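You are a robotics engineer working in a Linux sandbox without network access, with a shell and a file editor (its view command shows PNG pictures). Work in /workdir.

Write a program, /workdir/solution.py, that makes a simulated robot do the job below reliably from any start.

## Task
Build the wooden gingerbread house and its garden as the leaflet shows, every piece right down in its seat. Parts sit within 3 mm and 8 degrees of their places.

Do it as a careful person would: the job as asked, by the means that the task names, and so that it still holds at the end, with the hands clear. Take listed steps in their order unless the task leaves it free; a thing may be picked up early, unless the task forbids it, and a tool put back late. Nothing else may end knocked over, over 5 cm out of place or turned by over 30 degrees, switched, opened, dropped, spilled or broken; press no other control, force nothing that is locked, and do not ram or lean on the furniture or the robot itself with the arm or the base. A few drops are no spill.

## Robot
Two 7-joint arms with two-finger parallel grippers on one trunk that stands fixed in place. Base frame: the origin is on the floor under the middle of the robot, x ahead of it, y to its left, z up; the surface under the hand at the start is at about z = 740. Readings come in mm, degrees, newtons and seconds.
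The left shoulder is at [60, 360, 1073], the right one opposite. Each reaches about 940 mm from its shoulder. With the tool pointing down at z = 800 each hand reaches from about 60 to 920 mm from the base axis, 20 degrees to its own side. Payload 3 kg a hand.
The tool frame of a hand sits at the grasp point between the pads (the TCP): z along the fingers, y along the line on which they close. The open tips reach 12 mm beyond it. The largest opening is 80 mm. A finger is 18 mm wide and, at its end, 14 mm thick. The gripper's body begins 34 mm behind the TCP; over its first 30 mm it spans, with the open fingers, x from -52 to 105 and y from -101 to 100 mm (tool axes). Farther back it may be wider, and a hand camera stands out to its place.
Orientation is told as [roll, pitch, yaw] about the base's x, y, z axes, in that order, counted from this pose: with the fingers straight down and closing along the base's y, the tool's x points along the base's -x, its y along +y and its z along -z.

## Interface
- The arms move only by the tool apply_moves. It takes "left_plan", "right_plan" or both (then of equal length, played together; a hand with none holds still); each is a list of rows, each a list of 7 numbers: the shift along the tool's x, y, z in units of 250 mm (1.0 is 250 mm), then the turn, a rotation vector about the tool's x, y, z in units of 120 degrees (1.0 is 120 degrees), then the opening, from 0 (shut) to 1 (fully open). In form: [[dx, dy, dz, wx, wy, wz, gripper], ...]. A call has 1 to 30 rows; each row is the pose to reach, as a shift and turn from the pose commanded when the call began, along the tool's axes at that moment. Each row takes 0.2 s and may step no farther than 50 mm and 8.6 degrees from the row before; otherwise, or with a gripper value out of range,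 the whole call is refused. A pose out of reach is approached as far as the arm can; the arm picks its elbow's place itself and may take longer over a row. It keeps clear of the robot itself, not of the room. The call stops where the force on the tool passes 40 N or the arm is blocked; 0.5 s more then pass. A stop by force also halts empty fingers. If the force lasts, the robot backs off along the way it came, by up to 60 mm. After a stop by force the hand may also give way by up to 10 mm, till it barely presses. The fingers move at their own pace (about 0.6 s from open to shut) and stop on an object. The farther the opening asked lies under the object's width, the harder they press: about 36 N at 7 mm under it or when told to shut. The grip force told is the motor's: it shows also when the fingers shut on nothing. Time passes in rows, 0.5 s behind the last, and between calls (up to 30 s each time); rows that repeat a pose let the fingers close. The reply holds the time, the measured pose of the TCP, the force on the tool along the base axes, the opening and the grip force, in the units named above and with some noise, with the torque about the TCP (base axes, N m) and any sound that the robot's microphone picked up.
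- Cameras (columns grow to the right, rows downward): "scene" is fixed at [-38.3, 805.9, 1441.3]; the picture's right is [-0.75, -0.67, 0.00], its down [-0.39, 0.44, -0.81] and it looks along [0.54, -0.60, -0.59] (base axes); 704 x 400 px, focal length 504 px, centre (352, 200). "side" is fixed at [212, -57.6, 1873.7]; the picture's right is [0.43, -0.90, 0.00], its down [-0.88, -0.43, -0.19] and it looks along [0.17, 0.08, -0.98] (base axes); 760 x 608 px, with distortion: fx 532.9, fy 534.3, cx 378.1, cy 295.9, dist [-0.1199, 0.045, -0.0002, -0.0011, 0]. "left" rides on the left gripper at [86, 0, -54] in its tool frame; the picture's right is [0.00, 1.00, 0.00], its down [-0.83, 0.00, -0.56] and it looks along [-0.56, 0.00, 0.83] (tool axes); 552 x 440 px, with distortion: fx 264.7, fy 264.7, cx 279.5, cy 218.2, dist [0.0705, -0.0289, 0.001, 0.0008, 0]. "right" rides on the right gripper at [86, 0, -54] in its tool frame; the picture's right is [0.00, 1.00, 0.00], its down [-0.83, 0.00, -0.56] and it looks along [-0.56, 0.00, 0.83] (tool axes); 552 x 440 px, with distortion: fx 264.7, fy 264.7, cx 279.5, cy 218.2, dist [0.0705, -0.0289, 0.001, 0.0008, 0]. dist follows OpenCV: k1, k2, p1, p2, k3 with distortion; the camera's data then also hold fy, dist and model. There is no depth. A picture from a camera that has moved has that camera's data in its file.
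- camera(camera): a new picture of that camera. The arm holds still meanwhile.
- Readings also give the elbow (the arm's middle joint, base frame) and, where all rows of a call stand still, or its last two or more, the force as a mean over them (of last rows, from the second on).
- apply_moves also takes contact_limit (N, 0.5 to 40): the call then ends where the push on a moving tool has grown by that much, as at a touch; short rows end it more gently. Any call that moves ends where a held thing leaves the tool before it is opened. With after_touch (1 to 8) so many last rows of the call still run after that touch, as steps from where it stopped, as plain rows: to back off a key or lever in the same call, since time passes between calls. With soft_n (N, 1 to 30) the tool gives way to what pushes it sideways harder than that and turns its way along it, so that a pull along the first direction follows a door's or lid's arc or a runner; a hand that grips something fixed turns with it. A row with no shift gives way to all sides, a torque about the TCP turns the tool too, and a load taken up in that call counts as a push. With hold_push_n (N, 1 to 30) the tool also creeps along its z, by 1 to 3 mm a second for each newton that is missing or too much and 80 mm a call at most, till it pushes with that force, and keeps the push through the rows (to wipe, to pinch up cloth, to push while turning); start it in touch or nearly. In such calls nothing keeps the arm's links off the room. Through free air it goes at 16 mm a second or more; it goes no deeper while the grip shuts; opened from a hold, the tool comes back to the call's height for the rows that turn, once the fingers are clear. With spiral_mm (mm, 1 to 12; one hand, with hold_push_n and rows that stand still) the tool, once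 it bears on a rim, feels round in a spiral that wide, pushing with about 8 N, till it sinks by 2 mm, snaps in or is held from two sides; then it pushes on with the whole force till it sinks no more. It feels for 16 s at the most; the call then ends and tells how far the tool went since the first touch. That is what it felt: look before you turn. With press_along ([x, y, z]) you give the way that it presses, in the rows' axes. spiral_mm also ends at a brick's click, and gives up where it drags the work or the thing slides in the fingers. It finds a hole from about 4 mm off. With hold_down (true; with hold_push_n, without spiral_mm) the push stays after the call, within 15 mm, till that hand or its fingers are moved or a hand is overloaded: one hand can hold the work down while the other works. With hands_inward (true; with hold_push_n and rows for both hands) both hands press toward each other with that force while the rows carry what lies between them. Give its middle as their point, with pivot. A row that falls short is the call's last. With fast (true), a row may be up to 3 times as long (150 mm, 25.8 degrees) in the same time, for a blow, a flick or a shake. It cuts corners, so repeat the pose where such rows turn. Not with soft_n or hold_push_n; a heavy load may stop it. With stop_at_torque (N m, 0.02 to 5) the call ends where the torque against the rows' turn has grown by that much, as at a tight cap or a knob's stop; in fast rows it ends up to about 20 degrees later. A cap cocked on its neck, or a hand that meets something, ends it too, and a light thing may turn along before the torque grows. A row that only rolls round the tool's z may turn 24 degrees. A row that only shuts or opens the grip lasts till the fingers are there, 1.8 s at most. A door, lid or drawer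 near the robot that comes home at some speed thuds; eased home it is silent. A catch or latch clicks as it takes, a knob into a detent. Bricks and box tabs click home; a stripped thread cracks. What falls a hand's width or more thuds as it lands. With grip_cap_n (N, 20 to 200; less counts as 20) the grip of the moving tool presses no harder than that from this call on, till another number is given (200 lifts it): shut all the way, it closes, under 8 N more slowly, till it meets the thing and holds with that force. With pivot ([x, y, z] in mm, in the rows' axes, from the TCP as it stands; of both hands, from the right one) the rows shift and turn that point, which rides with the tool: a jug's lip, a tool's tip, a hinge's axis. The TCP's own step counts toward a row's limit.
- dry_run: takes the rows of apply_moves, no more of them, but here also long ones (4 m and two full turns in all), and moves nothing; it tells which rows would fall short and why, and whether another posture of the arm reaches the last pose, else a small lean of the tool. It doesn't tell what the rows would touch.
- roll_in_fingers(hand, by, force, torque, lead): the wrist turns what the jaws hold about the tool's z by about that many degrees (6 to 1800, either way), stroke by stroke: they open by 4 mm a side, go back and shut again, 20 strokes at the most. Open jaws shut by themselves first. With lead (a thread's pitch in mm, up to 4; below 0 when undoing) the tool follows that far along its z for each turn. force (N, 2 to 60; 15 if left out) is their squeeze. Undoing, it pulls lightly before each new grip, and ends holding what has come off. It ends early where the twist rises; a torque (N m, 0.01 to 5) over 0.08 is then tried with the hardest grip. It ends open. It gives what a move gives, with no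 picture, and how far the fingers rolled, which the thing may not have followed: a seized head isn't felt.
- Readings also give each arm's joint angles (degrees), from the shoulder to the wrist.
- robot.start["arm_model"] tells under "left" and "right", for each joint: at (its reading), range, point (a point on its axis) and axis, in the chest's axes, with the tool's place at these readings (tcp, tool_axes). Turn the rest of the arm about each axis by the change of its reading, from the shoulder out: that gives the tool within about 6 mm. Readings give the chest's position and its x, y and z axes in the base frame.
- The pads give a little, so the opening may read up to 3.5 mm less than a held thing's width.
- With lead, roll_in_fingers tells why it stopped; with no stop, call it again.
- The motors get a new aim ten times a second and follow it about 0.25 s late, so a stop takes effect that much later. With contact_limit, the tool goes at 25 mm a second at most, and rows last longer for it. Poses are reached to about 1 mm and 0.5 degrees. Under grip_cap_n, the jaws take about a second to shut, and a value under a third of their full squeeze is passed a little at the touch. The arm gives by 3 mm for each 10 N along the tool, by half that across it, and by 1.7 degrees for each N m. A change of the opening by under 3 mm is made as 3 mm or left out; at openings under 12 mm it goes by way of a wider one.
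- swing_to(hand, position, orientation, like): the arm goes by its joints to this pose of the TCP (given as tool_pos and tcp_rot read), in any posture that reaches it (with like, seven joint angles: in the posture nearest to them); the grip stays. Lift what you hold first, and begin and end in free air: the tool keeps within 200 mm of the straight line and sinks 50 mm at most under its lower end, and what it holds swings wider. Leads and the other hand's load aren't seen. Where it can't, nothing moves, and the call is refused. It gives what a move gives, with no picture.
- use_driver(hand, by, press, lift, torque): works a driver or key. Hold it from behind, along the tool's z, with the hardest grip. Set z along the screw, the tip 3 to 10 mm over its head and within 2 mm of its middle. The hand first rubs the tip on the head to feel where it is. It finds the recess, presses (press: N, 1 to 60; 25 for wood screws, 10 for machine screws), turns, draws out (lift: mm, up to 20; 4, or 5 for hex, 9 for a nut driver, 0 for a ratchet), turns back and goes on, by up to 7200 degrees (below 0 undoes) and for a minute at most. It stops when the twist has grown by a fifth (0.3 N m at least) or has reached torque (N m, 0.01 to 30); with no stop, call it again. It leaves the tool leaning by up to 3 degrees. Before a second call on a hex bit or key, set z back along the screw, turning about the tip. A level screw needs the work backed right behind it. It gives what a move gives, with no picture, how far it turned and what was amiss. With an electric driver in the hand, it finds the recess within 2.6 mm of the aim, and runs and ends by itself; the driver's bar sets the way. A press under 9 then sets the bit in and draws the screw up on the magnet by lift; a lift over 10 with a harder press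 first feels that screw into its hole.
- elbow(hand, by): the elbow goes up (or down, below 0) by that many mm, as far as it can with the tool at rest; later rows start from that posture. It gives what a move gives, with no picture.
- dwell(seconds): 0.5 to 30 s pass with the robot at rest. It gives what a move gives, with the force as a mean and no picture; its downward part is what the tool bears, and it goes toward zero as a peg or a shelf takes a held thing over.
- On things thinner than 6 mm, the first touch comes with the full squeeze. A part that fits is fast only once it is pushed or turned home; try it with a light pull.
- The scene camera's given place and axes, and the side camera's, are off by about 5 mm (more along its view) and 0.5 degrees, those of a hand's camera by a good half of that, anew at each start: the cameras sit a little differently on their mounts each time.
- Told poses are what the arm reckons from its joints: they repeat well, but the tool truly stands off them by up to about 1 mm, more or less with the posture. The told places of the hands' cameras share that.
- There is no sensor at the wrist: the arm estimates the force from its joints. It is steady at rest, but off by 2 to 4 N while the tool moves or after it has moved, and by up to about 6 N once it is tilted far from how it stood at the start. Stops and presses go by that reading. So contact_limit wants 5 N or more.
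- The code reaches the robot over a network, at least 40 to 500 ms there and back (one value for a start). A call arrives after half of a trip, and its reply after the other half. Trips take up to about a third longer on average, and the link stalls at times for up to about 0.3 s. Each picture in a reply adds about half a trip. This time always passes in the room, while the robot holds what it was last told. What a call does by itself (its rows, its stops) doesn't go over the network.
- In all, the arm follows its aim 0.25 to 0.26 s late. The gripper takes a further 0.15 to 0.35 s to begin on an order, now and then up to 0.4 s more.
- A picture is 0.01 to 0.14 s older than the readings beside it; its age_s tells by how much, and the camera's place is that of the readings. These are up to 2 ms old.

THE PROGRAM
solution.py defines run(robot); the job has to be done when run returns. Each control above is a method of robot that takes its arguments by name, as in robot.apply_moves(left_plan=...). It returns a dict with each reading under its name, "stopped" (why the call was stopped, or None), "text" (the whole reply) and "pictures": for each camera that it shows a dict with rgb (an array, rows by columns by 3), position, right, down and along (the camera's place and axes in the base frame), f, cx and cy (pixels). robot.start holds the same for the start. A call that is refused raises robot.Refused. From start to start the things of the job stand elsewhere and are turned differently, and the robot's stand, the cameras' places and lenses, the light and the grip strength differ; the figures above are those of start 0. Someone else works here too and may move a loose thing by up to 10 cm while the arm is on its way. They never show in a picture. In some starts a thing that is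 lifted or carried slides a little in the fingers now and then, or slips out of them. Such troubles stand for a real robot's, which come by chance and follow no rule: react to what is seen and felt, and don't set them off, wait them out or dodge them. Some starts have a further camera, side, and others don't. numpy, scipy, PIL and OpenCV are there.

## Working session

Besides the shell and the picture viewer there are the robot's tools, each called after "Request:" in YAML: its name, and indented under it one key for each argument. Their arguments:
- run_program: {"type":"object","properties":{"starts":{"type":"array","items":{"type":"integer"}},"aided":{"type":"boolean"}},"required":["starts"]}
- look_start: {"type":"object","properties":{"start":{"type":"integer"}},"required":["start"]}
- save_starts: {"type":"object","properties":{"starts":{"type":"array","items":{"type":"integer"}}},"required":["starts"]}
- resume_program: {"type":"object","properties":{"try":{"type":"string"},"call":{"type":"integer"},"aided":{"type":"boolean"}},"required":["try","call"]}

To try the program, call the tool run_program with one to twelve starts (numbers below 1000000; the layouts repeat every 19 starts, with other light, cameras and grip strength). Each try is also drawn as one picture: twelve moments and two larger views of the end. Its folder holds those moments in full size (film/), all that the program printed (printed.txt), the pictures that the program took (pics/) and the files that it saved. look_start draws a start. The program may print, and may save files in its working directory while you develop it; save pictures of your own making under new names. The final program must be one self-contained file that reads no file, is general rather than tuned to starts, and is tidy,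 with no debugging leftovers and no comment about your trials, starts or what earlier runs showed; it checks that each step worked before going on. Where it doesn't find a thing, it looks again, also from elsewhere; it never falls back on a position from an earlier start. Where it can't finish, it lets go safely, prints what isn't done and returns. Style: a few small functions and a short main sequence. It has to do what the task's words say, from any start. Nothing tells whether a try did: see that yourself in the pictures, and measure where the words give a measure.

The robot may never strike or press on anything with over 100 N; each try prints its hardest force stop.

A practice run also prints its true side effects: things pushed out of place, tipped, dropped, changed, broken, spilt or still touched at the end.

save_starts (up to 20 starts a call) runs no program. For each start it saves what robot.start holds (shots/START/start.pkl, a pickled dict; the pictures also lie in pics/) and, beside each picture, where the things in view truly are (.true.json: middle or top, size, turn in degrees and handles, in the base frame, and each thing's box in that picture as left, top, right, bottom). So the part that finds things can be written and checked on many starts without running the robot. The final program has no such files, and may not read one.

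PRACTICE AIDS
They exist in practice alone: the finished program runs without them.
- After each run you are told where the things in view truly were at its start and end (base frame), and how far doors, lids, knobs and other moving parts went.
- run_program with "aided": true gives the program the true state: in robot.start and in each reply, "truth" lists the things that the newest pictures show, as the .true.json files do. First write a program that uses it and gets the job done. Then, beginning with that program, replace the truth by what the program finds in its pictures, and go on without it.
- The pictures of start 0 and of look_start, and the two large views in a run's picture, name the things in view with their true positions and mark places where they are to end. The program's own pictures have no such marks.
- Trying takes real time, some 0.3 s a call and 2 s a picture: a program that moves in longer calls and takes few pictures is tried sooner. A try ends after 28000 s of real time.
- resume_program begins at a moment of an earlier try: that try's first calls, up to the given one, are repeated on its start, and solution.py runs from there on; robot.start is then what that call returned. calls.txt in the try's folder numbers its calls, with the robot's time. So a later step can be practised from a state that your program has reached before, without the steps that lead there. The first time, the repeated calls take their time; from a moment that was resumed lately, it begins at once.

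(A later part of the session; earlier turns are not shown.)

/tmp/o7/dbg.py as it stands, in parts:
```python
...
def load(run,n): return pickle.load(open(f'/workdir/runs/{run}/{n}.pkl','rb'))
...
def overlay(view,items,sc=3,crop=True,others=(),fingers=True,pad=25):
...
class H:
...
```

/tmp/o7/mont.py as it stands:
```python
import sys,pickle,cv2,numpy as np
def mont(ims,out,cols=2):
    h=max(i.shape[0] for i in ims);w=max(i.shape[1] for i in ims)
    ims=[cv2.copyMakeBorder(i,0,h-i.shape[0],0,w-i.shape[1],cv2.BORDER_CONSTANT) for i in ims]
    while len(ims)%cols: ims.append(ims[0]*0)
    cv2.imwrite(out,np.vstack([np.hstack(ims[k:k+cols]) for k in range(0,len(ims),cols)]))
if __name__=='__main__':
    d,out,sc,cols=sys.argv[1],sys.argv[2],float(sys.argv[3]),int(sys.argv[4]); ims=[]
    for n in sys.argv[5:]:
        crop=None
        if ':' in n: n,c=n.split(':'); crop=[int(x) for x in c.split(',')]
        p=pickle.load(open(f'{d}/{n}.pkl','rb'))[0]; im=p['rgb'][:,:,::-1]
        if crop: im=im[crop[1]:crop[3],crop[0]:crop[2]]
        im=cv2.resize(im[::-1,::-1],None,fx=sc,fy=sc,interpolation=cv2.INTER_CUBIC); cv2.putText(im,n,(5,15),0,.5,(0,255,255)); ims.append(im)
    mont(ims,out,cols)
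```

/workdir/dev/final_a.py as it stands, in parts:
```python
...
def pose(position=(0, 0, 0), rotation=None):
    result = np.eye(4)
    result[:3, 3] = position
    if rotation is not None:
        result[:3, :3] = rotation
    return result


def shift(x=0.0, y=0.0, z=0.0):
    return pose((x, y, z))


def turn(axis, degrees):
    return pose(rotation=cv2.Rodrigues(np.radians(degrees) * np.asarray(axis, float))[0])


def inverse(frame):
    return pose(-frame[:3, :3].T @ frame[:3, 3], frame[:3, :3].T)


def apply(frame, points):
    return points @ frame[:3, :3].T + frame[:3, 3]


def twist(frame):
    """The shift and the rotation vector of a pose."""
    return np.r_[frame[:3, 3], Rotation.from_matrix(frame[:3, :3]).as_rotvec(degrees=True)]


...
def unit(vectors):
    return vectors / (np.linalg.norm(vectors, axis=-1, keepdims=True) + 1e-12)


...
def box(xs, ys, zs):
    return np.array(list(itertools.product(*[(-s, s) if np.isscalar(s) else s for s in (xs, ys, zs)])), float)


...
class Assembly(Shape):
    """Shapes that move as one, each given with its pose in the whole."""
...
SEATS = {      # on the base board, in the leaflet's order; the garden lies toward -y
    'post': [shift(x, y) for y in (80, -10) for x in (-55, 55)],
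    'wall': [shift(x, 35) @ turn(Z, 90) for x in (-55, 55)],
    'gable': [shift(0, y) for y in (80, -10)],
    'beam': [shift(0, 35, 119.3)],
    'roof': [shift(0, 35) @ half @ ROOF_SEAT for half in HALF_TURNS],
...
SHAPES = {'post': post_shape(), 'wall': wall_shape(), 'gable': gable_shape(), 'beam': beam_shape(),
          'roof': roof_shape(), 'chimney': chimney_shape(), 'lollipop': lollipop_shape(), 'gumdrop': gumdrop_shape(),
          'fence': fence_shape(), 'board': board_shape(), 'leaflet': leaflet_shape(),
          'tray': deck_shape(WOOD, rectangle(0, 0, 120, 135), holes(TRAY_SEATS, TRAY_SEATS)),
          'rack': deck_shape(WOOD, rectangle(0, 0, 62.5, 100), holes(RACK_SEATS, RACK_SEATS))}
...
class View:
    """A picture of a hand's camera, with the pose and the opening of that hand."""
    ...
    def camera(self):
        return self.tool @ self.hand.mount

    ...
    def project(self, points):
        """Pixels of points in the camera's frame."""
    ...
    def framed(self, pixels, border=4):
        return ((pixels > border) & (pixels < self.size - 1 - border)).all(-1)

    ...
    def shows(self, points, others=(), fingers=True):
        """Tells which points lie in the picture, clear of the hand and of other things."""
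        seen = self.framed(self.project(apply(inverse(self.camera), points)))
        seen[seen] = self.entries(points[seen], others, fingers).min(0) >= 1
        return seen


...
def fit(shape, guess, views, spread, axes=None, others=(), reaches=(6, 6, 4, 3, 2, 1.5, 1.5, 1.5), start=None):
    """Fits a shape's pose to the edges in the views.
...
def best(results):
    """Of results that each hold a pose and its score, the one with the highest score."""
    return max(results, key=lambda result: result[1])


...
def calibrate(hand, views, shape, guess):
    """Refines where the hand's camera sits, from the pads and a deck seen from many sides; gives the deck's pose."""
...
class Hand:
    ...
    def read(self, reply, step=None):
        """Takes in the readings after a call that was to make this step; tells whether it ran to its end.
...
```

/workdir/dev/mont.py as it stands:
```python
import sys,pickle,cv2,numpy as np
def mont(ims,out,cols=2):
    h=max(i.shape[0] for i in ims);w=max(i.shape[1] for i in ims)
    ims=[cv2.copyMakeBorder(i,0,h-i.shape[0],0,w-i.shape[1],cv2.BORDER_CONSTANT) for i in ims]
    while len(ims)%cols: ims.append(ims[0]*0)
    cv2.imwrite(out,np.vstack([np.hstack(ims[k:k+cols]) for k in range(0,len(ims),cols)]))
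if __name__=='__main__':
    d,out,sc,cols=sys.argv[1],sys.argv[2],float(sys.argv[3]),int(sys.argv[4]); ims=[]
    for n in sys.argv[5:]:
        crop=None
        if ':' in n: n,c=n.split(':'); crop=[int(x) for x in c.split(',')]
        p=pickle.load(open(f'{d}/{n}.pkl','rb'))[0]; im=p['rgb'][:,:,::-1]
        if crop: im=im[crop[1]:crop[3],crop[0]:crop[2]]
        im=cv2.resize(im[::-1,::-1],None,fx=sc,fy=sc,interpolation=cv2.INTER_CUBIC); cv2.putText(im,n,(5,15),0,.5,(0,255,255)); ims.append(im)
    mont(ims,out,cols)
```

```bash
cd /workdir/dev; cat <<'EOF' | OMP_NUM_THREADS=1 python chk.py
43 525 136 12 455 203 787 563 226 787 473 115 787 581 138 787 464 160 801 572 181 801 509 215 822 528 126 822 519 171 883 567 181 868 470 160 868 519 171 908 431 71 791 638 114 791 568 61 762
44 535 -92 -88 614 -35 787 617 -145 787 524 -38 787 527 -148 787 570 -36 801 572 -147 801 616 -90 822 526 -92 822 572 -91 883 572 -141 868 570 -42 868 572 -91 908 487 12 791 493 -199 791 451 -67 762
45 677 -24 -92 759 29 787 756 -82 787 669 32 787 666 -78 787 714 30 801 711 -80 801 758 -26 822 668 -23 822 712 -24 883 712 -74 868 715 25 868 712 -24 908 636 84 791 629 -128 791 595 6 762
46 601 31 -89 680 87 787 682 -23 787 590 86 787 592 -24 787 635 86 801 637 -23 801 681 32 822 591 31 822 635 31 883 637 -18 868 635 81 868 635 31 908 554 136 791 558 -76 791 554 3 762
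EOF
cat fin.py; ls ../runs/037_start43 ../runs/037_start43/film; ls ../runs/037_start43/pics | tail -5; sed -n 80,130p p2_models.py
```

```text
43 [0.2 0.7 0.2 0.6 1.  0.6 0.8 1.  1.9 2.1 1.  1.9 1.  0.6 0.8] max 2.1
44 [0.6 0.6 0.9 0.9 1.5 1.1 1.1 1.1 2.4 1.9 1.7 2.4 0.9 0.5 0.4] max 2.4
45 [0.7 0.9 0.7 1.  0.3 0.9 1.3 1.2 1.7 1.9 2.4 1.7 0.9 0.8 0.3] max 2.4
46 [0.4 0.4 0.2 0.2 0.6 0.4 0.5 0.3 1.7 1.4 1.3 1.7 0.6 0.6 0.5] max 1.7
# montage of the last inspection pictures, cropped round the board
from dbg import *
rows=[]
for run in sys.argv[1:]:
    site=site_at(run,99999); R=replies(run); cams=[i+1 for i,r in enumerate(R) if r[0]=='camera'][-10:]
    V=views_in(run,site,cams,R); B=site.decks['board']; ims=[]
    garden=np.array([s.middle+8*Z for s in site.seats if s.kind in('gumdrop','fence','lollipop')])
    house=[(s.shape,s.frame) for s in site.seats if s.kind in('wall','gable','roof')]
    V.sort(key=lambda v:-v.shows(garden,house).sum())
    for v in V[:2]:
        px=v.project(apply(inverse(v.camera)@B.frame,np.r_[B.shape.corners,[[0,35,175]]])); lo=np.maximum(px.min(0)-5,0).astype(int); hi=(px.max(0)+5).astype(int)
        im=v.image[lo[1]:hi[1],lo[0]:hi[0],::-1].astype(np.uint8)[::-1,::-1]; s=min(380/im.shape[1],330/im.shape[0]); im=cv2.resize(im,None,fx=s,fy=s,interpolation=cv2.INTER_CUBIC)
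        out=np.zeros((330,380,3),np.uint8); out[:im.shape[0],:im.shape[1]]=im[:330,:380]; cv2.putText(out,run[9:],(3,20),0,.7,(0,255,255),2); ims.append(out)
    rows.append(np.vstack(ims))
cv2.imwrite('/tmp/m.png',np.hstack(rows))
../runs/037_start43:
calls.txt
film
film.png
pics
printed.txt
solution.py

../runs/037_start43/film:
00_0s.png
01_46s.png
02_86s.png
03_144s.png
04_200s.png
05_276s.png
06_388s.png
07_544s.png
08_744s.png
09_875s.png
10_1025s.png
11_1162s.png
909_right.png
912_right.json
912_right.png
915_right.json
915_right.png
HOLES = {'post': rectangle(0, 0, 6.35, 6.35), 'lollipop': rectangle(0, 0, 3.85, 3.85),
         'chimney': rectangle(0, 0, 3.85, 3.85), 'gumdrop': circle(0, 0, 4.35, 12),
         'fence': rectangle(0, 0, 20.35, 3.35), 'wall': rectangle(0, 0, 39.85, 3.35),
         'gable': rectangle(0, 0, 49.85, 3.35)}
ROOF_SEAT = shift(7.4, 0, 127.5) @ turn(Y, SLOPE) @ shift(x=43.2)
SEATS = {      # on the base board, in the leaflet's order; the garden lies toward -y
    'post': [shift(x, y) for y in (80, -10) for x in (-55, 55)],
    'wall': [shift(x, 35) @ turn(Z, 90) for x in (-55, 55)],
    'gable': [shift(0, y) for y in (80, -10)],
    'beam': [shift(0, 35, 119.3)],
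    'roof': [shift(0, 35) @ half @ ROOF_SEAT for half in HALF_TURNS],
    'chimney': [shift(0, 35, 139.3)],
    'lollipop': [shift(x, -45) for x in (-106, 106)],
    'gumdrop': [shift(x, y) for y in (-47, -83) for x in (-27, 27)],
    'fence': [shift(x, -87) for x in (-88, 88)]}
ORDER = list(SEATS)
TRAY_SEATS = {'post': [shift(x, 35) for x in (-90, -30, 30, 90)], 'lollipop': [shift(x, 105) for x in (-50, 50)],
              'fence': [shift(x, -35) for x in (-75, 75)], 'chimney': [shift(0, -35)],
              'gumdrop': [shift(x, -105) for x in (-90, -30, 30, 90)]}
RACK_SEATS = {'wall': [shift(0, y, -13) for y in (-75, -25)], 'gable': [shift(0, y, -13) for y in (25, 75)]}


def holes(seats, kinds):
    return [HOLES[kind] + seat[:2, 3] for kind in kinds for seat in seats[kind]]


def board_shape():
    outline = np.concatenate([circle(x, y, 12) for x, y in rectangle(0, 0, 118, 93)])
    return deck_shape(WHITE, outline, holes(SEATS, ('post', 'lollipop', 'gumdrop', 'fence')))


def leaflet_shape():
    sheet, foot = apply(turn(X, 60), box(210, (0, 297), (-1, 0))), box(210, (4, 190), (0, 2))
    return Shape([(WHITE, sheet), (WHITE, foot)], step=6.0)


SHAPES = {'post': post_shape(), 'wall': wall_shape(), 'gable': gable_shape(), 'beam': beam_shape(),
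          'roof': roof_shape(), 'chimney': chimney_shape(), 'lollipop': lollipop_shape(), 'gumdrop': gumdrop_shape(),
          'fence': fence_shape(), 'board': board_shape(), 'leaflet': leaflet_shape(),
          'tray': deck_shape(WOOD, rectangle(0, 0, 120, 135), holes(TRAY_SEATS, TRAY_SEATS)),
          'rack': deck_shape(WOOD, rectangle(0, 0, 62.5, 100), holes(RACK_SEATS, RACK_SEATS))}
STOCK = {      # what each deck holds before the work begins
    'board': [], 'tray': [(kind, seat) for kind in ('post', 'lollipop', 'fence') for seat in TRAY_SEATS[kind]],
    'rack': [(kind, seat) for kind in RACK_SEATS for seat in RACK_SEATS[kind]]}
FIXTURES, PLATES = ('tray', 'rack', 'board', 'leaflet'), ('wall', 'gable')
SYMMETRIES = {**dict.fromkeys(SEATS, HALF_TURNS), 'post': QUARTER_TURNS, 'chimney': QUARTER_TURNS,
              'gumdrop': [turn(Z, a) for a in range(0, 360, 10)]}
DOWN_SIDES = {**dict.fromkeys(('wall', 'gable', 'lollipop', 'fence'), [Y]),
              **dict.fromkeys(('post', 'beam', 'chimney'), [-Z, X, Z]),
              'gumdrop': [-Z, X], 'roof': [-Z, Z + 0.5 * X, Z + 0.35 * Y]}
RESTS = {**{kind: np.array([SHAPES[kind].resting(side) for side in sides]) for kind, sides in DOWN_SIDES.items()},
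```

```bash
cd /workdir/dev; cat ../runs/037_start43/pics/915_right.json | head -c 900; echo; cat > fin2.py <<'EOF'
# final builds: crop of the last pictures round the board, with the nominal seats drawn in. args: run x y yaw ...
from dbg import *
import glob
rows=[]; a=sys.argv[1:]
for run,x,y,yaw in zip(a[::4],a[1::4],a[2::4],a[3::4]):
    B=shift(float(x),float(y),758)@turn(Z,float(yaw)); V=[]
    for f in sorted(glob.glob(f'../runs/{run}/pics/*.json'),key=lambda f:int(f.split('/')[-1].split('_')[0]))[-9:]:
        if 'true' in f: continue
        p=json.load(open(f)); p['rgb']=cv2.imread(f[:-4]+'png')[:,:,::-1]; V.append(View(p,H()))
    seats=[(SHAPES[k],B@s) for k in SEATS for s in SEATS[k]]
    garden=np.array([apply(f,s.middle)+8*Z for s,f in seats[-8:]]); house=seats[4:11]
    V.sort(key=lambda v:-v.shows(garden,house).sum()+np.linalg.norm(v.camera[:3,3]-B[:3,3])/1000); ims=[]
    for v in V[:2]:
        px=v.project(apply(inverse(v.camera)@B,np.r_[SHAPES['board'].corners,[[0,35,175]]])); lo=np.maximum(px.min(0)-5,0).astype(int); hi=(px.max(0)+5).astype(int)
        im=v.image[lo[1]:hi[1],lo[0]:hi[0],::-1].astype(np.uint8)[::-1,::-1]; s=min(380/im.shape[1],330/im.shape[0]); im=cv2.resize(im,None,fx=s,fy=s,interpolation=cv2.INTER_CUBIC)
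        out=np.zeros((330,380,3),np.uint8); out[:im.shape[0],:im.shape[1]]=im[:330,:380]; cv2.putText(out,run[9:],(3,20),0,.7,(0,255,255),2); ims.append(out)
    rows.append(np.vstack(ims))
    Bf,sh=fit(Assembly([(SHAPES['board'],pose())]+[(s,inverse(B)@f) for s,f in seats]),B,V,[3,3,3,.5,.5,1]); res=[]
    seats=[(s,Bf@inverse(B)@f) for s,f in seats]
    for i in range(14,20):
        s,f=seats[i]; g,sh=fit(s,f,V,[1,1,2.5,1,1,2],others=seats[:i]+seats[i+1:]); res.append(f'{(g-f)[:3,3].round(1)} {sh:.2f}')
    print(run,*res)
cv2.imwrite('/tmp/m.png',np.hstack(rows))
EOF
OMP_NUM_THREADS=1 python fin2.py 037_start43 525 136 12 037_start44 535 -92 -88 037_start45 677 -24 -92 037_start46 601 31 -89
```

```text
{"position": [412.0, 136.3, 1050.7], "right": [-0.0034, 1.0, 0.0058], "down": [0.9145, 0.0008, 0.4047], "along": [0.4047, 0.0067, -0.9145], "f": 264.7, "cx": 279.5, "cy": 218.2, "fy": 264.7, "dist": [0.0705, -0.0289, 0.001, 0.0008, 0], "model": "radial", "age_s": 0.045}
037_start43 [-0.2  0.8  0.1] 0.68 [-0.9  0.   0.7] 0.72 [-0.6  0.5  1.3] 0.76 [-0.3  0.2 -0.5] 0.74 [-0.4 -0.5  0.2] 0.70 [-0.4 -1.   0.2] 0.68
037_start44 [ 0.2 -0.2 -2.7] 0.64 [ 0.1 -0.4 -2.9] 0.68 [-0.3  0.1 -3.6] 0.69 [-0.2 -0.6 -2.9] 0.65 [-0.6  0.3 -2.3] 0.62 [-0.5 -0.4 -2.4] 0.53
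037_start45 [ 0.3 -0.3  2. ] 0.55 [ 0.1 -0.5  2.6] 0.54 [ 0.1 -0.2  1.8] 0.52 [-0.2 -0.6  2. ] 0.52 [-0.2 -0.2  3. ] 0.56 [0.2 0.1 1.2] 0.49
037_start46 [0.1 0.5 4.3] 0.68 [0.2 0.8 3.2] 0.61 [0.2 0.9 1.6] 0.65 [-0.3  0.6  2.1] 0.64 [ 1.2 -0.3  2.5] 0.62 [0.8 0.5 4. ] 0.63
```

View /tmp/m.png

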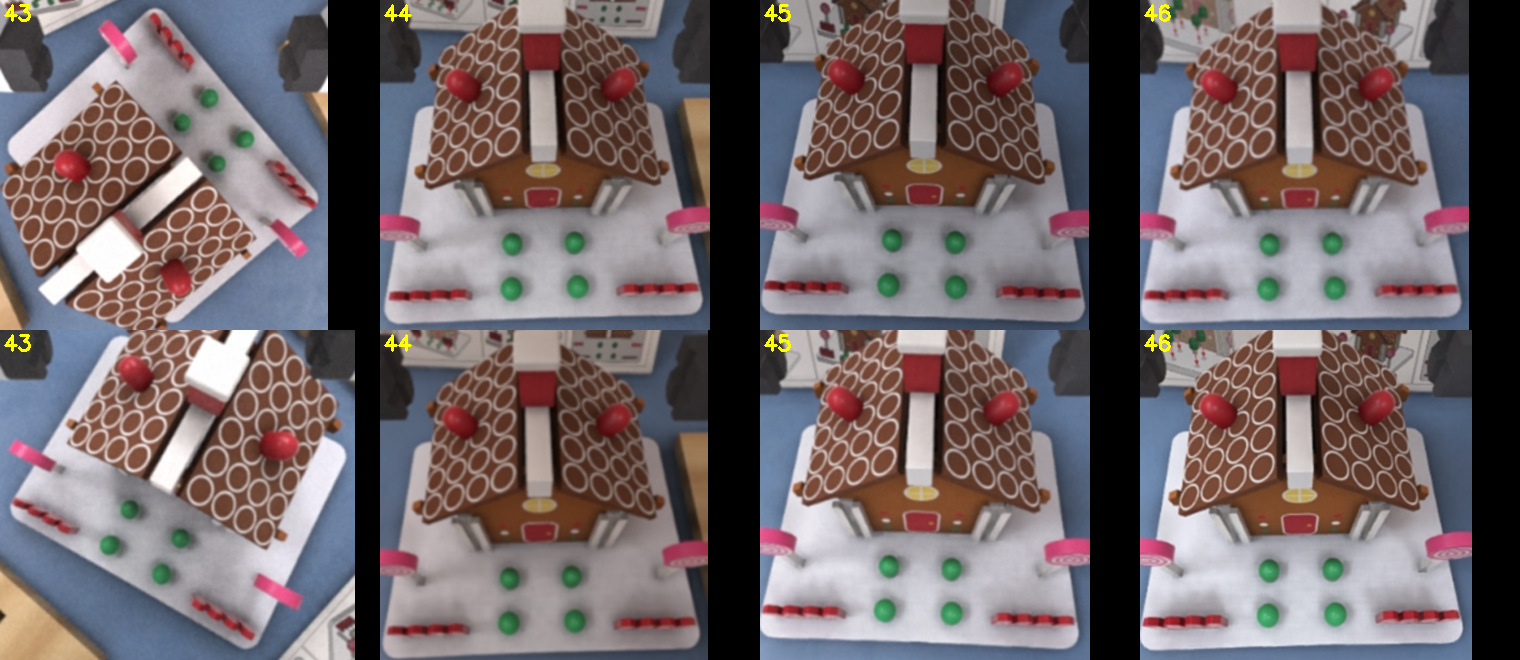

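Request:
run_program:
  starts: [47,48,49,51]
  aided: false

```text
start 47: the program ran to its end; ended at 1371 s after 929 calls; force stops 0; side effects: none; picture: runs/038_start47/film.png
truly, at the start (base frame, mm): snowy base board middle [610.0, 70.0, 749.0], turned -92.0 degrees; grooved corner post middle [646.0, -116.0, 787.0], turned -91.0 degrees; grooved corner post middle [645.0, -176.0, 787.0], turned -91.0 degrees; grooved corner post middle [644.0, -236.0, 787.0], turned -91.0 degrees; grooved corner post middle [644.0, -296.0, 787.0], turned -91.0 degrees; window wall middle [624.0, 360.0, 788.0], turned -87.0 degrees; window wall middle [674.0, 362.0, 788.0], turned -87.0 degrees; door gable middle [724.0, 364.0, 809.0], turned -87.0 degrees; door gable middle [774.0, 367.0, 809.0], turned -87.0 degrees; white ridge beam middle [439.0, 129.0, 753.0], turned -148.0 degrees; roof panel middle [506.0, 311.0, 756.0], turned -4.0 degrees; roof panel middle [557.0, 532.0, 756.0], turned -180.0 degrees; red chimney middle [489.0, -405.0, 763.0], turned -24.0 degrees; wooden lollipop middle [716.0, -157.0, 791.0], turned -91.0 degrees; wooden lollipop middle [714.0, -257.0, 791.0], turned -91.0 degrees; wooden gumdrop middle [771.0, -24.0, 756.0], turned 19.0 degrees
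truly, at the end (base frame, mm): snowy base board middle [610.0, 70.0, 749.0], turned -92.0 degrees; grooved corner post middle [691.0, 122.0, 787.0], turned 88.0 degrees; grooved corner post middle [687.0, 12.0, 787.0], turned -2.0 degrees; grooved corner post middle [601.0, 125.0, 787.0], turned -92.0 degrees; grooved corner post middle [598.0, 15.0, 787.0], turned 0.0 degrees; window wall middle [647.0, 124.0, 801.0], turned -2.0 degrees; window wall middle [643.0, 14.0, 801.0], turned -2.0 degrees; door gable middle [689.0, 68.0, 822.0], turned -92.0 degrees; door gable middle [599.0, 71.0, 822.0], turned -92.0 degrees; white ridge beam middle [643.0, 69.0, 883.0], turned -92.0 degrees; roof panel middle [643.0, 20.0, 868.0], turned 88.0 degrees; roof panel middle [646.0, 119.0, 868.0], turned -92.0 degrees; red chimney middle [643.0, 69.0, 908.0], turned 88.0 degrees; wooden lollipop middle [568.0, 177.0, 791.0], turned -92.0 degrees; wooden lollipop middle [561.0, -35.0, 791.0], turned -92.0 degrees; wooden gumdrop middle [526.0, 46.0, 762.0], turned 32.0 degrees
Trouble: the gumdrop is not where it was.
Trouble: the fingers missed the gumdrop.
The house and its garden are built.

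start 48: the program ran to its end; ended at 1238 s after 802 calls; force stops 0; side effects: none; picture: runs/038_start48/film.png
truly, at the start (base frame, mm): snowy base board middle [542.0, 89.0, 749.0], turned 176.0 degrees; grooved corner post middle [548.0, -125.0, 787.0], turned -90.0 degrees; grooved corner post middle [548.0, -185.0, 787.0], turned -90.0 degrees; grooved corner post middle [548.0, -245.0, 787.0], turned -90.0 degrees; grooved corner post middle [548.0, -305.0, 787.0], turned -90.0 degrees; window wall middle [530.0, 385.0, 788.0], turned -126.0 degrees; window wall middle [570.0, 356.0, 788.0], turned -126.0 degrees; door gable middle [611.0, 326.0, 809.0], turned -126.0 degrees; door gable middle [651.0, 297.0, 809.0], turned -126.0 degrees; white ridge beam middle [349.0, 59.0, 753.0], turned 173.0 degrees; roof panel middle [385.0, 295.0, 756.0], turned 55.0 degrees; roof panel middle [423.0, 554.0, 756.0], turned -138.0 degrees; red chimney middle [513.0, -383.0, 751.0], turned -149.0 degrees; wooden lollipop middle [618.0, -165.0, 791.0], turned -90.0 degrees; wooden lollipop middle [618.0, -265.0, 791.0], turned -90.0 degrees; wooden gumdrop middle [341.0, 161.0, 756.0], turned 15.0 degrees
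truly, at the end (base frame, mm): snowy base board middle [542.0, 89.0, 749.0], turned 176.0 degrees; grooved corner post middle [592.0, 6.0, 787.0], turned 86.0 degrees; grooved corner post middle [482.0, 13.0, 787.0], turned 177.0 degrees; grooved corner post middle [598.0, 96.0, 787.0], turned 176.0 degrees; grooved corner post middle [487.0, 103.0, 787.0], turned 86.0 degrees; window wall middle [595.0, 52.0, 801.0], turned -94.0 degrees; window wall middle [485.0, 57.0, 801.0], turned -93.0 degrees; door gable middle [537.0, 10.0, 822.0], turned 177.0 degrees; door gable middle [542.0, 100.0, 822.0], turned 176.0 degrees; white ridge beam middle [539.0, 56.0, 883.0], turned -3.0 degrees; roof panel middle [589.0, 53.0, 868.0], turned -3.0 degrees; roof panel middle [490.0, 57.0, 868.0], turned 177.0 degrees; red chimney middle [539.0, 56.0, 908.0], turned -2.0 degrees; wooden lollipop middle [650.0, 128.0, 791.0], turned 176.0 degrees; wooden lollipop middle [439.0, 141.0, 791.0], turned 176.0 degrees; wooden gumdrop middle [572.0, 135.0, 762.0], turned -112.0 degrees
The house and its garden are built.

start 49: the program ran to its end; ended at 1300 s after 781 calls; force stops 0; side effects: none; picture: runs/038_start49/film.png
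truly, at the start (base frame, mm): snowy base board middle [627.0, 135.0, 749.0], turned 175.0 degrees; grooved corner post middle [606.0, -103.0, 787.0], turned -86.0 degrees; grooved corner post middle [610.0, -163.0, 787.0], turned -86.0 degrees; grooved corner post middle [614.0, -223.0, 787.0], turned -86.0 degrees; grooved corner post middle [618.0, -283.0, 787.0], turned -86.0 degrees; window wall middle [569.0, 457.0, 788.0], turned -116.0 degrees; window wall middle [614.0, 435.0, 788.0], turned -116.0 degrees; door gable middle [659.0, 414.0, 809.0], turned -116.0 degrees; door gable middle [704.0, 392.0, 809.0], turned -116.0 degrees; white ridge beam middle [415.0, 189.0, 753.0], turned 133.0 degrees; roof panel middle [431.0, 355.0, 756.0], turned -33.0 degrees; roof panel middle [459.0, 615.0, 756.0], turned -155.0 degrees; red chimney middle [381.0, -140.0, 763.0], turned -57.0 degrees; wooden lollipop middle [679.0, -139.0, 791.0], turned -86.0 degrees; wooden lollipop middle [685.0, -239.0, 791.0], turned -86.0 degrees; wooden gumdrop middle [388.0, -251.0, 756.0], turned 176.0 degrees
truly, at the end (base frame, mm): snowy base board middle [627.0, 135.0, 749.0], turned 175.0 degrees; grooved corner post middle [674.0, 51.0, 787.0], turned 174.0 degrees; grooved corner post middle [565.0, 61.0, 787.0], turned 175.0 degrees; grooved corner post middle [683.0, 140.0, 787.0], turned -95.0 degrees; grooved corner post middle [573.0, 150.0, 787.0], turned 175.0 degrees; window wall middle [678.0, 95.0, 801.0], turned -95.0 degrees; window wall middle [569.0, 105.0, 801.0], turned -95.0 degrees; door gable middle [620.0, 56.0, 822.0], turned 175.0 degrees; door gable middle [628.0, 145.0, 822.0], turned 175.0 degrees; white ridge beam middle [623.0, 101.0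, 883.0], turned 175.0 degrees; roof panel middle [574.0, 104.0, 868.0], turned -5.0 degrees; roof panel middle [673.0, 97.0, 868.0], turned -5.0 degrees; red chimney middle [623.0, 101.0, 908.0], turned -5.0 degrees; wooden lollipop middle [736.0, 170.0, 791.0], turned 175.0 degrees; wooden lollipop middle [525.0, 190.0, 791.0], turned 175.0 degrees; wooden gumdrop middle [661.0, 215.0, 762.0], turned 95.0 degrees
The house and its garden are built.

start 51: the program ran to its end; ended at 1156 s after 781 calls; force stops 0; side effects: none; picture: runs/038_start51/film.png
truly, at the start (base frame, mm): snowy base board middle [694.0, 40.0, 749.0], turned -94.0 degrees; grooved corner post middle [652.0, -214.0, 787.0], turned -86.0 degrees; grooved corner post middle [656.0, -273.0, 787.0], turned -86.0 degrees; grooved corner post middle [661.0, -333.0, 787.0], turned -86.0 degrees; grooved corner post middle [665.0, -393.0, 787.0], turned -86.0 degrees; window wall middle [631.0, 312.0, 788.0], turned -96.0 degrees; window wall middle [681.0, 306.0, 788.0], turned -96.0 degrees; door gable middle [731.0, 300.0, 809.0], turned -96.0 degrees; door gable middle [780.0, 295.0, 809.0], turned -96.0 degrees; white ridge beam middle [474.0, 43.0, 753.0], turned 156.0 degrees; roof panel middle [493.0, 232.0, 756.0], turned 14.0 degrees; roof panel middle [523.0, 465.0, 756.0], turned -148.0 degrees; red chimney middle [807.0, -196.0, 763.0], turned 120.0 degrees; wooden lollipop middle [725.0, -248.0, 791.0], turned -86.0 degrees; wooden lollipop middle [732.0, -348.0, 791.0], turned -86.0 degrees; wooden gumdrop middle [436.0, -195.0, 756.0], turned -146.0 degrees
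truly, at the end (base frame, mm): snowy base board middle [694.0, 40.0, 749.0], turned -94.0 degrees; grooved corner post middle [777.0, 89.0, 787.0], turned -94.0 degrees; grooved corner post middle [769.0, -21.0, 787.0], turned 176.0 degrees; grooved corner post middle [687.0, 96.0, 787.0], turned 176.0 degrees; grooved corner post middle [679.0, -14.0, 787.0], turned -94.0 degrees; window wall middle [732.0, 92.0, 801.0], turned 175.0 degrees; window wall middle [724.0, -18.0, 801.0], turned -4.0 degrees; door gable middle [773.0, 33.0, 822.0], turned -94.0 degrees; door gable middle [683.0, 41.0, 822.0], turned -94.0 degrees; white ridge beam middle [728.0, 37.0, 883.0], turned -95.0 degrees; roof panel middle [724.0, -12.0, 868.0], turned 85.0 degrees; roof panel middle [733.0, 86.0, 868.0], turned 85.0 degrees; red chimney middle [728.0, 37.0, 908.0], turned 85.0 degrees; wooden lollipop middle [656.0, 149.0, 791.0], turned -94.0 degrees; wooden lollipop middle [641.0, -62.0, 791.0], turned 86.0 degrees; wooden gumdrop middle [645.0, 17.0, 762.0], turned -72.0 degrees
The house and its garden are built.
```

```bash
cd /workdir/dev; cat <<'EOF' | OMP_NUM_THREADS=1 python chk.py
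47 610 70 -92 691 122 787 687 12 787 601 125 787 598 15 787 647 124 801 643 14 801 689 68 822 599 71 822 643 69 883 643 20 868 646 119 868 643 69 908 568 177 791 561 -35 791 526 46 762
48 542 89 176 592 6 787 482 13 787 598 96 787 487 103 787 595 52 801 485 57 801 537 10 822 542 100 822 539 56 883 589 53 868 490 57 868 539 56 908 650 128 791 439 141 791 572 135 762
49 627 135 175 674 51 787 565 61 787 683 140 787 573 150 787 678 95 801 569 105 801 620 56 822 628 145 822 623 101 883 574 104 868 673 97 868 623 101 908 736 170 791 525 190 791 661 215 762
51 694 40 -94 777 89 787 769 -21 787 687 96 787 679 -14 787 732 92 801 724 -18 801 773 33 822 683 41 822 728 37 883 724 -12 868 733 86 868 728 37 908 656 149 791 641 -62 791 645 17 762
EOF
grep -n "^def calibrate" -A22 p3_vision.py
sed -i 's/^    seats=\[(SHAPES\[k\],B@s) for k in SEATS for s in SEATS\[k\]\]/    seats=[(SHAPES[k],B@s) for k in SEATS for s in SEATS[k]]/' fin2.py
OMP_NUM_THREADS=1 python fin2.py 038_start47 610 70 -92 038_start48 542 89 176 038_start49 627 135 175 038_start51 694 40 -94
```

```text
47 [0.8 1.2 0.9 0.4 0.3 0.2 1.2 1.2 2.4 1.  2.  2.4 0.9 0.9 0.3] max 2.4
48 [0.2 0.5 0.6 1.  1.3 0.4 0.9 1.2 2.5 2.2 1.7 2.5 0.9 0.8 0.8] max 2.5
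49 [0.8 0.6 0.3 0.2 0.5 0.2 0.8 0.3 1.7 1.8 1.9 1.7 0.9 0.9 0.6] max 1.9
51 [0.8 0.8 1.1 1.  1.  1.1 1.4 1.1 1.6 1.9 1.1 1.6 1.  0.7 0.5] max 1.9
309:def calibrate(hand, views, shape, guess):
310-    """Refines where the hand's camera sits, from the pads and a deck seen from many sides; gives the deck's pose."""
311-    spread = np.r_[[5, 5, 5, 0.5, 0.5, 0.5], [9, 9, 1, 0.03, 0.03, 3], [0.3, 0.3, 0.3, 0.03, 0.03, 0.03] * len(views)]
312-    errors, mount = np.zeros(len(spread)), hand.mount
313-    for reach in (8, 6, 4, 3, 2, 1.5, 1.5, 1.5):
314-        matrix, vector, sixes = np.diag(spread ** -2.0), -errors / spread ** 2, errors.reshape(-1, 6)
315-        for k, view in enumerate(map(copy.copy, views), 2):
316-            view.tool = view.tool @ untwist(sixes[k])
317-            for target, frame in ((shape, guess @ untwist(sixes[1])), (PADS, view.tool)):
318-                index = visible_edges(target, frame, view)
319-                if len(index) > 10:
320-                    rows, values, _ = edge_equations(target, frame, view, index, reach)
321-                    full = np.zeros((len(rows), len(sixes), 6))
322-                    full[:, 0] = -rows @ adjoint(inverse(frame) @ view.tool)
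323-                    if target is shape:
324-                        full[:, 1], full[:, k] = rows, full[:, 0]
325-                    full, weight = full.reshape(len(rows), -1), 1 if target is shape else 2 / len(views)
326-                    matrix, vector = matrix + weight * full.T @ full, vector + weight * full.T @ values
327-        errors = errors + np.linalg.solve(matrix, vector)
328-        hand.mount = untwist(errors[:6]) @ mount
329-    return guess @ untwist(errors[6:12])
330-
331-
038_start47 [ 0.2 -0.6 -3.5] 0.64 [-0.1 -1.4 -3.3] 0.64 [-0.9 -0.5 -3.2] 0.58 [-0.7 -1.3 -3.6] 0.60 [ 0.1 -0.1 -2.3] 0.52 [-0.4 -0.8  0.3] 0.47
038_start48 [-0.3 -0.6 -0.6] 0.69 [-0.4 -0.5 -1.4] 0.64 [-0.8 -0.2  0.2] 0.66 [-0.4 -0.4  0.1] 0.60 [-1.3 -0.3  4.9] 0.63 [-1.   1.  -1.3] 0.57
038_start49 [-0.3 -0.3  1.7] 0.70 [ 0.5 -0.   2.7] 0.85 [-0.2 -0.7  2.1] 0.71 [ 0.7 -0.5  2.4] 0.81 [-1.3 -0.3  0.9] 0.59 [0.1 0.1 1.9] 0.63
038_start51 [ 0.2 -0.1  0.4] 0.72 [ 0.3 -0.2 -0.4] 0.61 [-0.3  0.2  0.2] 0.62 [ 0.5  0.4 -0.8] 0.60 [ 0.5 -1.2  3.6] 0.61 [ 0.4 -0.3 -0.5] 0.56
```

View /tmp/m.png

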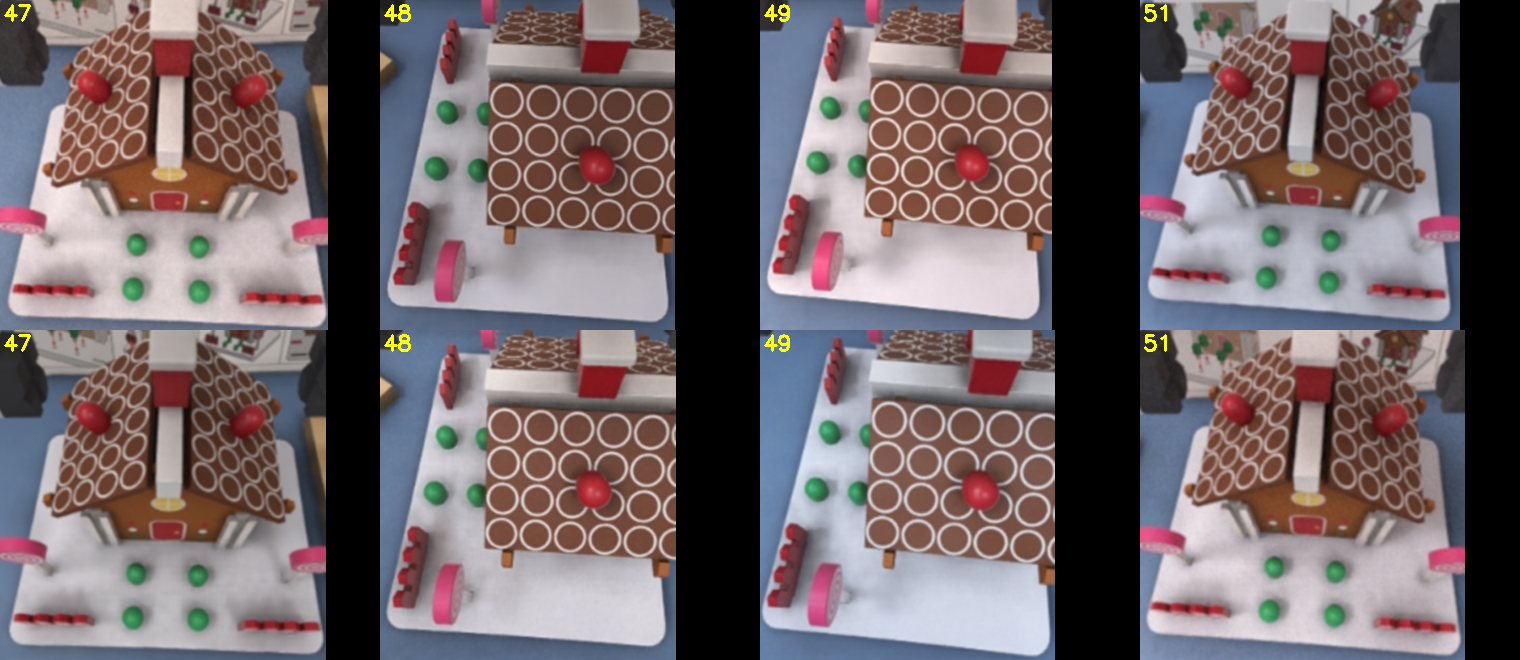

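```bash
cd /workdir/dev; cat > fin3.py <<'EOF'
# final builds: garden parts measured in the last pictures, with the cameras gauged on the finished board. args: run x y yaw ...
from dbg import *
import glob
a=sys.argv[1:]; tiles=[]
for run,x,y,yaw in zip(a[::4],a[1::4],a[2::4],a[3::4]):
    B=shift(float(x),float(y),758)@turn(Z,float(yaw)); hs={'left':H(),'right':H()}; vs={'left':[],'right':[]}
    fs=sorted([f for f in glob.glob(f'../runs/{run}/pics/*.json') if 'true' not in f],key=lambda f:int(f.split('/')[-1].split('_')[0]))
    calls=open(f'../runs/{run}/calls.txt').read()
    for f in fs[-10:]:
        side=f.split('_')[-1][:-5]; p=json.load(open(f)); p['rgb']=cv2.imread(f[:-4]+'png')[:,:,::-1]; v=View(p,hs[side])
        if np.linalg.norm(v.camera[:3,3]-B[:3,3])>250: vs[side].append(v)
    local=[(SHAPES[k],s) for k in SEATS for s in SEATS[k]]; whole=Assembly([(SHAPES['board'],pose())]+local[:14]); V=[]
    for side in vs:
        if len(vs[side])<2: continue
        calibrate(hs[side],vs[side],whole,B)
        for v in vs[side]:
            f,sh=fit(whole,B,[v],[2,2,2,.2,.2,.3]); v.tool=B@inverse(f)@v.tool; V.append(v)
    seats=[(s,B@f) for s,f in local]; res=[]
    for i in range(14,20):
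        s,f=seats[i]; g,sh=best(fit(s,shift(z=dz)@f,V,[1,1,2.5,1,1,2],others=seats[:i]+seats[i+1:]) for dz in (0,4)); t=twist(inverse(f)@g); res.append(f'{t[:3].round(1)} {np.linalg.norm(t[3:]):.0f}° {sh:.2f} |')
    print(run,len(V),*res)
    for i in (18,19):
        s,f=seats[i]; oth=seats[:i]+seats[i+1:]
        v=max(V,key=lambda v:v.shows(apply(f,s.edges[::5]),oth).mean()*(.2+abs(unit(v.camera[:3,3]-f[:3,3])@f[:3,1])))
        im=cv2.resize(overlay(v,[(s,f)],5,others=oth,pad=8),(330,260)); cv2.putText(im,run[9:],(3,20),0,.7,(0,255,255),2); tiles.append(im)
cv2.imwrite('/tmp/m.png',np.vstack([np.hstack(tiles[k:k+4]) for k in range(0,len(tiles),4)]))
EOF
OMP_NUM_THREADS=1 python fin3.py 037_start43 525 136 12 037_start44 535 -92 -88 037_start45 677 -24 -92 037_start46 601 31 -89 038_start47 610 70 -92 038_start48 542 89 176 038_start49 627 135 175 038_start51 694 40 -94
```

```text
037_start43 10 [ 0.1  0.8 -0.4] 0° 0.80 | [-0.1  0.1 -0.4] 1° 0.83 | [ 0.3 -0.1 -0.3] 1° 0.85 | [-0.1  0.2 -0.3] 1° 0.84 | [-0.7 -0.1 -0.1] 1° 0.79 | [ 0.  -1.1  0.6] 2° 0.78 |
037_start44 10 [ 0.1  0.2 -0.7] 1° 0.94 | [ 0.1  0.2 -0.8] 1° 0.93 | [ 0.1 -0.3 -0.9] 1° 0.96 | [ 0.1 -0.2 -0.8] 1° 0.95 | [ 0.5 -0.4 -1.7] 0° 0.75 | [-0.1  0.3  0.2] 1° 0.74 |
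037_start45 8 [0.1 0.2 4.4] 0° 0.83 | [-0.4 -0.1  3.9] 0° 0.82 | [-0.2 -0.   4.3] 1° 0.79 | [-0.2 -0.2  4.2] 1° 0.79 | [0.2 0.2 0.7] 0° 0.71 | [-0.9  0.2  3.4] 0° 0.72 |
037_start46 10 [0.  0.3 0.2] 1° 0.95 | [0.2 0.3 0.1] 1° 0.96 | [-0.3  0.1 -0.1] 1° 0.97 | [-0.2 -0.2  0.1] 1° 0.97 | [-0.4  0.1 -0.8] 0° 0.82 | [-0.  -0.1 -0.6] 1° 0.81 |
038_start47 10 [ 0.1  0.6 -0.4] 1° 0.95 | [ 0.3  0.6 -0.2] 1° 0.94 | [-0.  -0.1 -0.2] 1° 0.96 | [ 0.1 -0.1 -0.3] 1° 0.96 | [ 0.3 -0.2 -1.4] 0° 0.77 | [ 0.2  0.1 -0.3] 1° 0.73 |
038_start48 10 [-0.7  0.2 -0.6] 0° 0.93 | [-1.  -0.1 -0.6] 0° 0.94 | [-0.5  0.  -0.7] 1° 0.97 | [-0.9 -0.6 -0.6] 1° 0.97 | [-0.8  0.1 -0.8] 1° 0.80 | [-0.3 -0.8 -0.1] 1° 0.81 |
038_start49 10 [-0.4  0.2 -0.3] 1° 0.88 | [-0.6 -0.3 -0.2] 0° 0.92 | [-0.2  0.2 -0.1] 1° 0.91 | [-0.5 -0.   0.7] 1° 0.95 | [-0.1  0.   3.2] 2° 0.77 | [-0.3 -0.6  0.9] 1° 0.80 |
038_start51 8 [ 0.2  0.4 -0.2] 1° 0.92 | [-0.   0.4 -0.6] 1° 0.93 | [ 0.3 -0.1 -0.1] 1° 0.96 | [ 0.2  0.3 -0.7] 1° 0.95 | [ 0.4  0.1 -1. ] 0° 0.77 | [-0.1  0.6 -1.6] 1° 0.74 |
```

View /tmp/m.png

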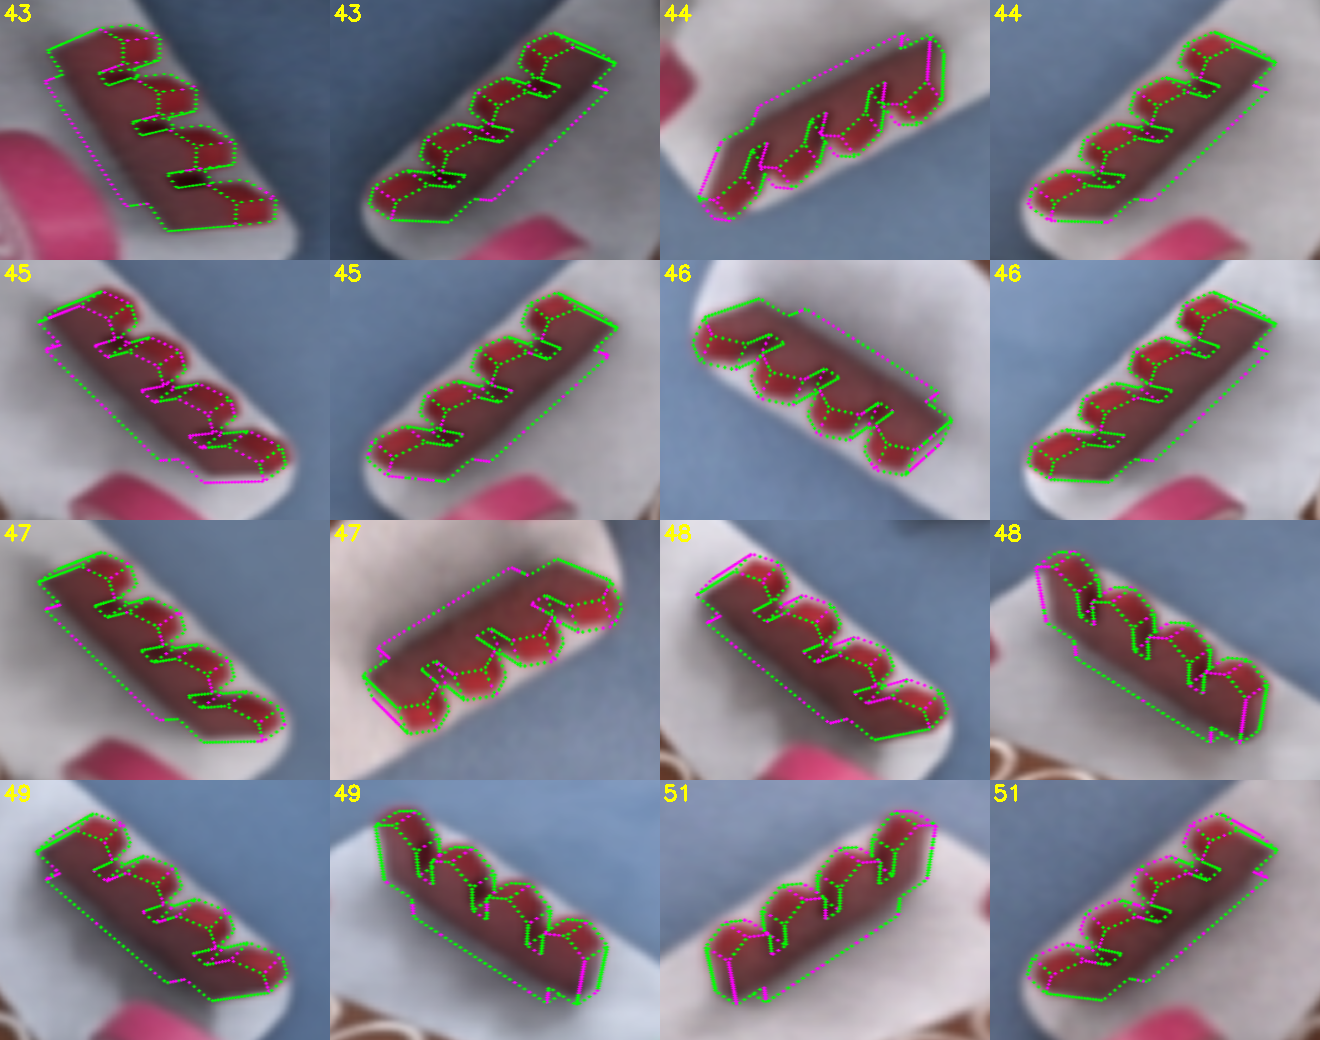

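```bash
cd /workdir/dev; tail -130 ../runs/038_start49/calls.txt | cut -c1-150 | head -100; cat > fin4.py <<'EOF'
from dbg import *
import glob
run,x,y,yaw=sys.argv[1:5]; B=shift(float(x),float(y),758)@turn(Z,float(yaw)); tiles=[]
fs=sorted([f for f in glob.glob(f'../runs/{run}/pics/*.json') if 'true' not in f],key=lambda f:int(f.split('/')[-1].split('_')[0]))
for seat in SEATS['fence']:
    f0=B@seat; c=[]
    for f in fs[-24:]:
        p=json.load(open(f)); p['rgb']=cv2.imread(f[:-4]+'png')[:,:,::-1]; v=View(p,H())
        px=v.project(apply(inverse(v.camera)@f0,box(34,5,(-4,38))))
        if v.framed(px).all(): c.append((np.linalg.norm(v.camera[:3,3]-f0[:3,3]),f,p['rgb'],px))
    for d,f,im,px in sorted(sorted(c,key=lambda r:r[0])[:8],key=lambda r:r[1]):
        lo=px.min(0).astype(int); hi=px.max(0).astype(int); t=cv2.resize(im[lo[1]:hi[1],lo[0]:hi[0],::-1][::-1,::-1],(330,260),interpolation=cv2.INTER_CUBIC)
        cv2.putText(t,f.split('/')[-1][:-5],(3,20),0,.7,(0,255,255),2); tiles.append(t)
while len(tiles)%4: tiles.append(tiles[0]*0)
cv2.imwrite('/tmp/m.png',np.vstack([np.hstack(tiles[k:k+4]) for k in range(0,len(tiles),4)]))
EOF
python fin4.py 038_start49 627 135 175
```

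```text
652 1081.7 s apply_moves
653 1082.0 s camera
654 1083.6 s apply_moves
655 1083.9 s camera
656 1085.9 s apply_moves
657 1087.3 s apply_moves
658 1088.6 s apply_moves
659 1090.3 s apply_moves
660 1091.5 s apply_moves
661 1093.3 s apply_moves
662 1094.0 s dry_run
663 1099.3 s apply_moves
664 1104.5 s apply_moves
665 1106.0 s apply_moves
666 1106.3 s dry_run
667 1106.6 s camera
668 1108.6 s apply_moves
669 1109.0 s camera
670 1110.4 s apply_moves
671 1111.7 s apply_moves
672 1113.8 s apply_moves
673 1114.8 s apply_moves
674 1117.1 s apply_moves
675 1118.5 s apply_moves
676 1120.0 s apply_moves
677 1121.4 s apply_moves
678 1121.8 s camera
679 1124.2 s dry_run
680 1124.9 s dry_run
681 1125.9 s apply_moves
682 1131.8 s apply_moves
683 1137.0 s apply_moves
684 1139.3 s apply_moves
685 1139.6 s dry_run
686 1140.7 s apply_moves
687 1141.1 s camera
688 1142.7 s apply_moves
689 1143.1 s camera
690 1145.1 s apply_moves
691 1146.3 s apply_moves
692 1147.6 s apply_moves
693 1149.7 s apply_moves
694 1151.6 s apply_moves
695 1152.8 s apply_moves
696 1153.3 s dry_run
697 1158.6 s apply_moves
698 1160.0 s apply_moves
699 1160.4 s dry_run
700 1160.7 s camera
701 1162.8 s apply_moves
702 1163.2 s camera
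703 1164.8 s apply_moves
704 1166.0 s apply_moves
705 1168.1 s apply_moves
706 1169.1 s apply_moves
707 1171.4 s apply_moves
708 1172.9 s apply_moves
709 1174.3 s apply_moves
710 1175.8 s apply_moves
711 1176.2 s camera
712 1178.7 s dry_run
713 1179.2 s dry_run
714 1184.5 s apply_moves
715 1186.7 s apply_moves
716 1187.1 s dry_run
717 1188.1 s apply_moves
718 1188.5 s camera
719 1190.1 s apply_moves
720 1190.5 s camera
721 1192.5 s apply_moves
722 1193.8 s apply_moves
723 1195.2 s apply_moves
724 1197.2 s apply_moves
725 1199.0 s apply_moves
726 1200.2 s apply_moves
727 1200.9 s dry_run
728 1206.1 s apply_moves
729 1208.4 s apply_moves
730 1208.7 s dry_run
731 1209.1 s camera
732 1211.2 s apply_moves
733 1211.5 s camera
734 1213.1 s apply_moves
735 1214.4 s apply_moves
736 1216.4 s apply_moves
737 1217.5 s apply_moves
738 1219.6 s apply_moves
739 1221.2 s apply_moves
740 1222.7 s apply_moves
741 1224.1 s apply_moves
742 1224.5 s camera
743 1225.6 s dry_run
744 1226.6 s apply_moves
745 1231.3 s apply_moves
746 1231.6 s camera
747 1232.2 s dry_run
748 1235.4 s apply_moves
749 1235.7 s camera
750 1236.3 s dry_run
751 1240.8 s apply_moves
```

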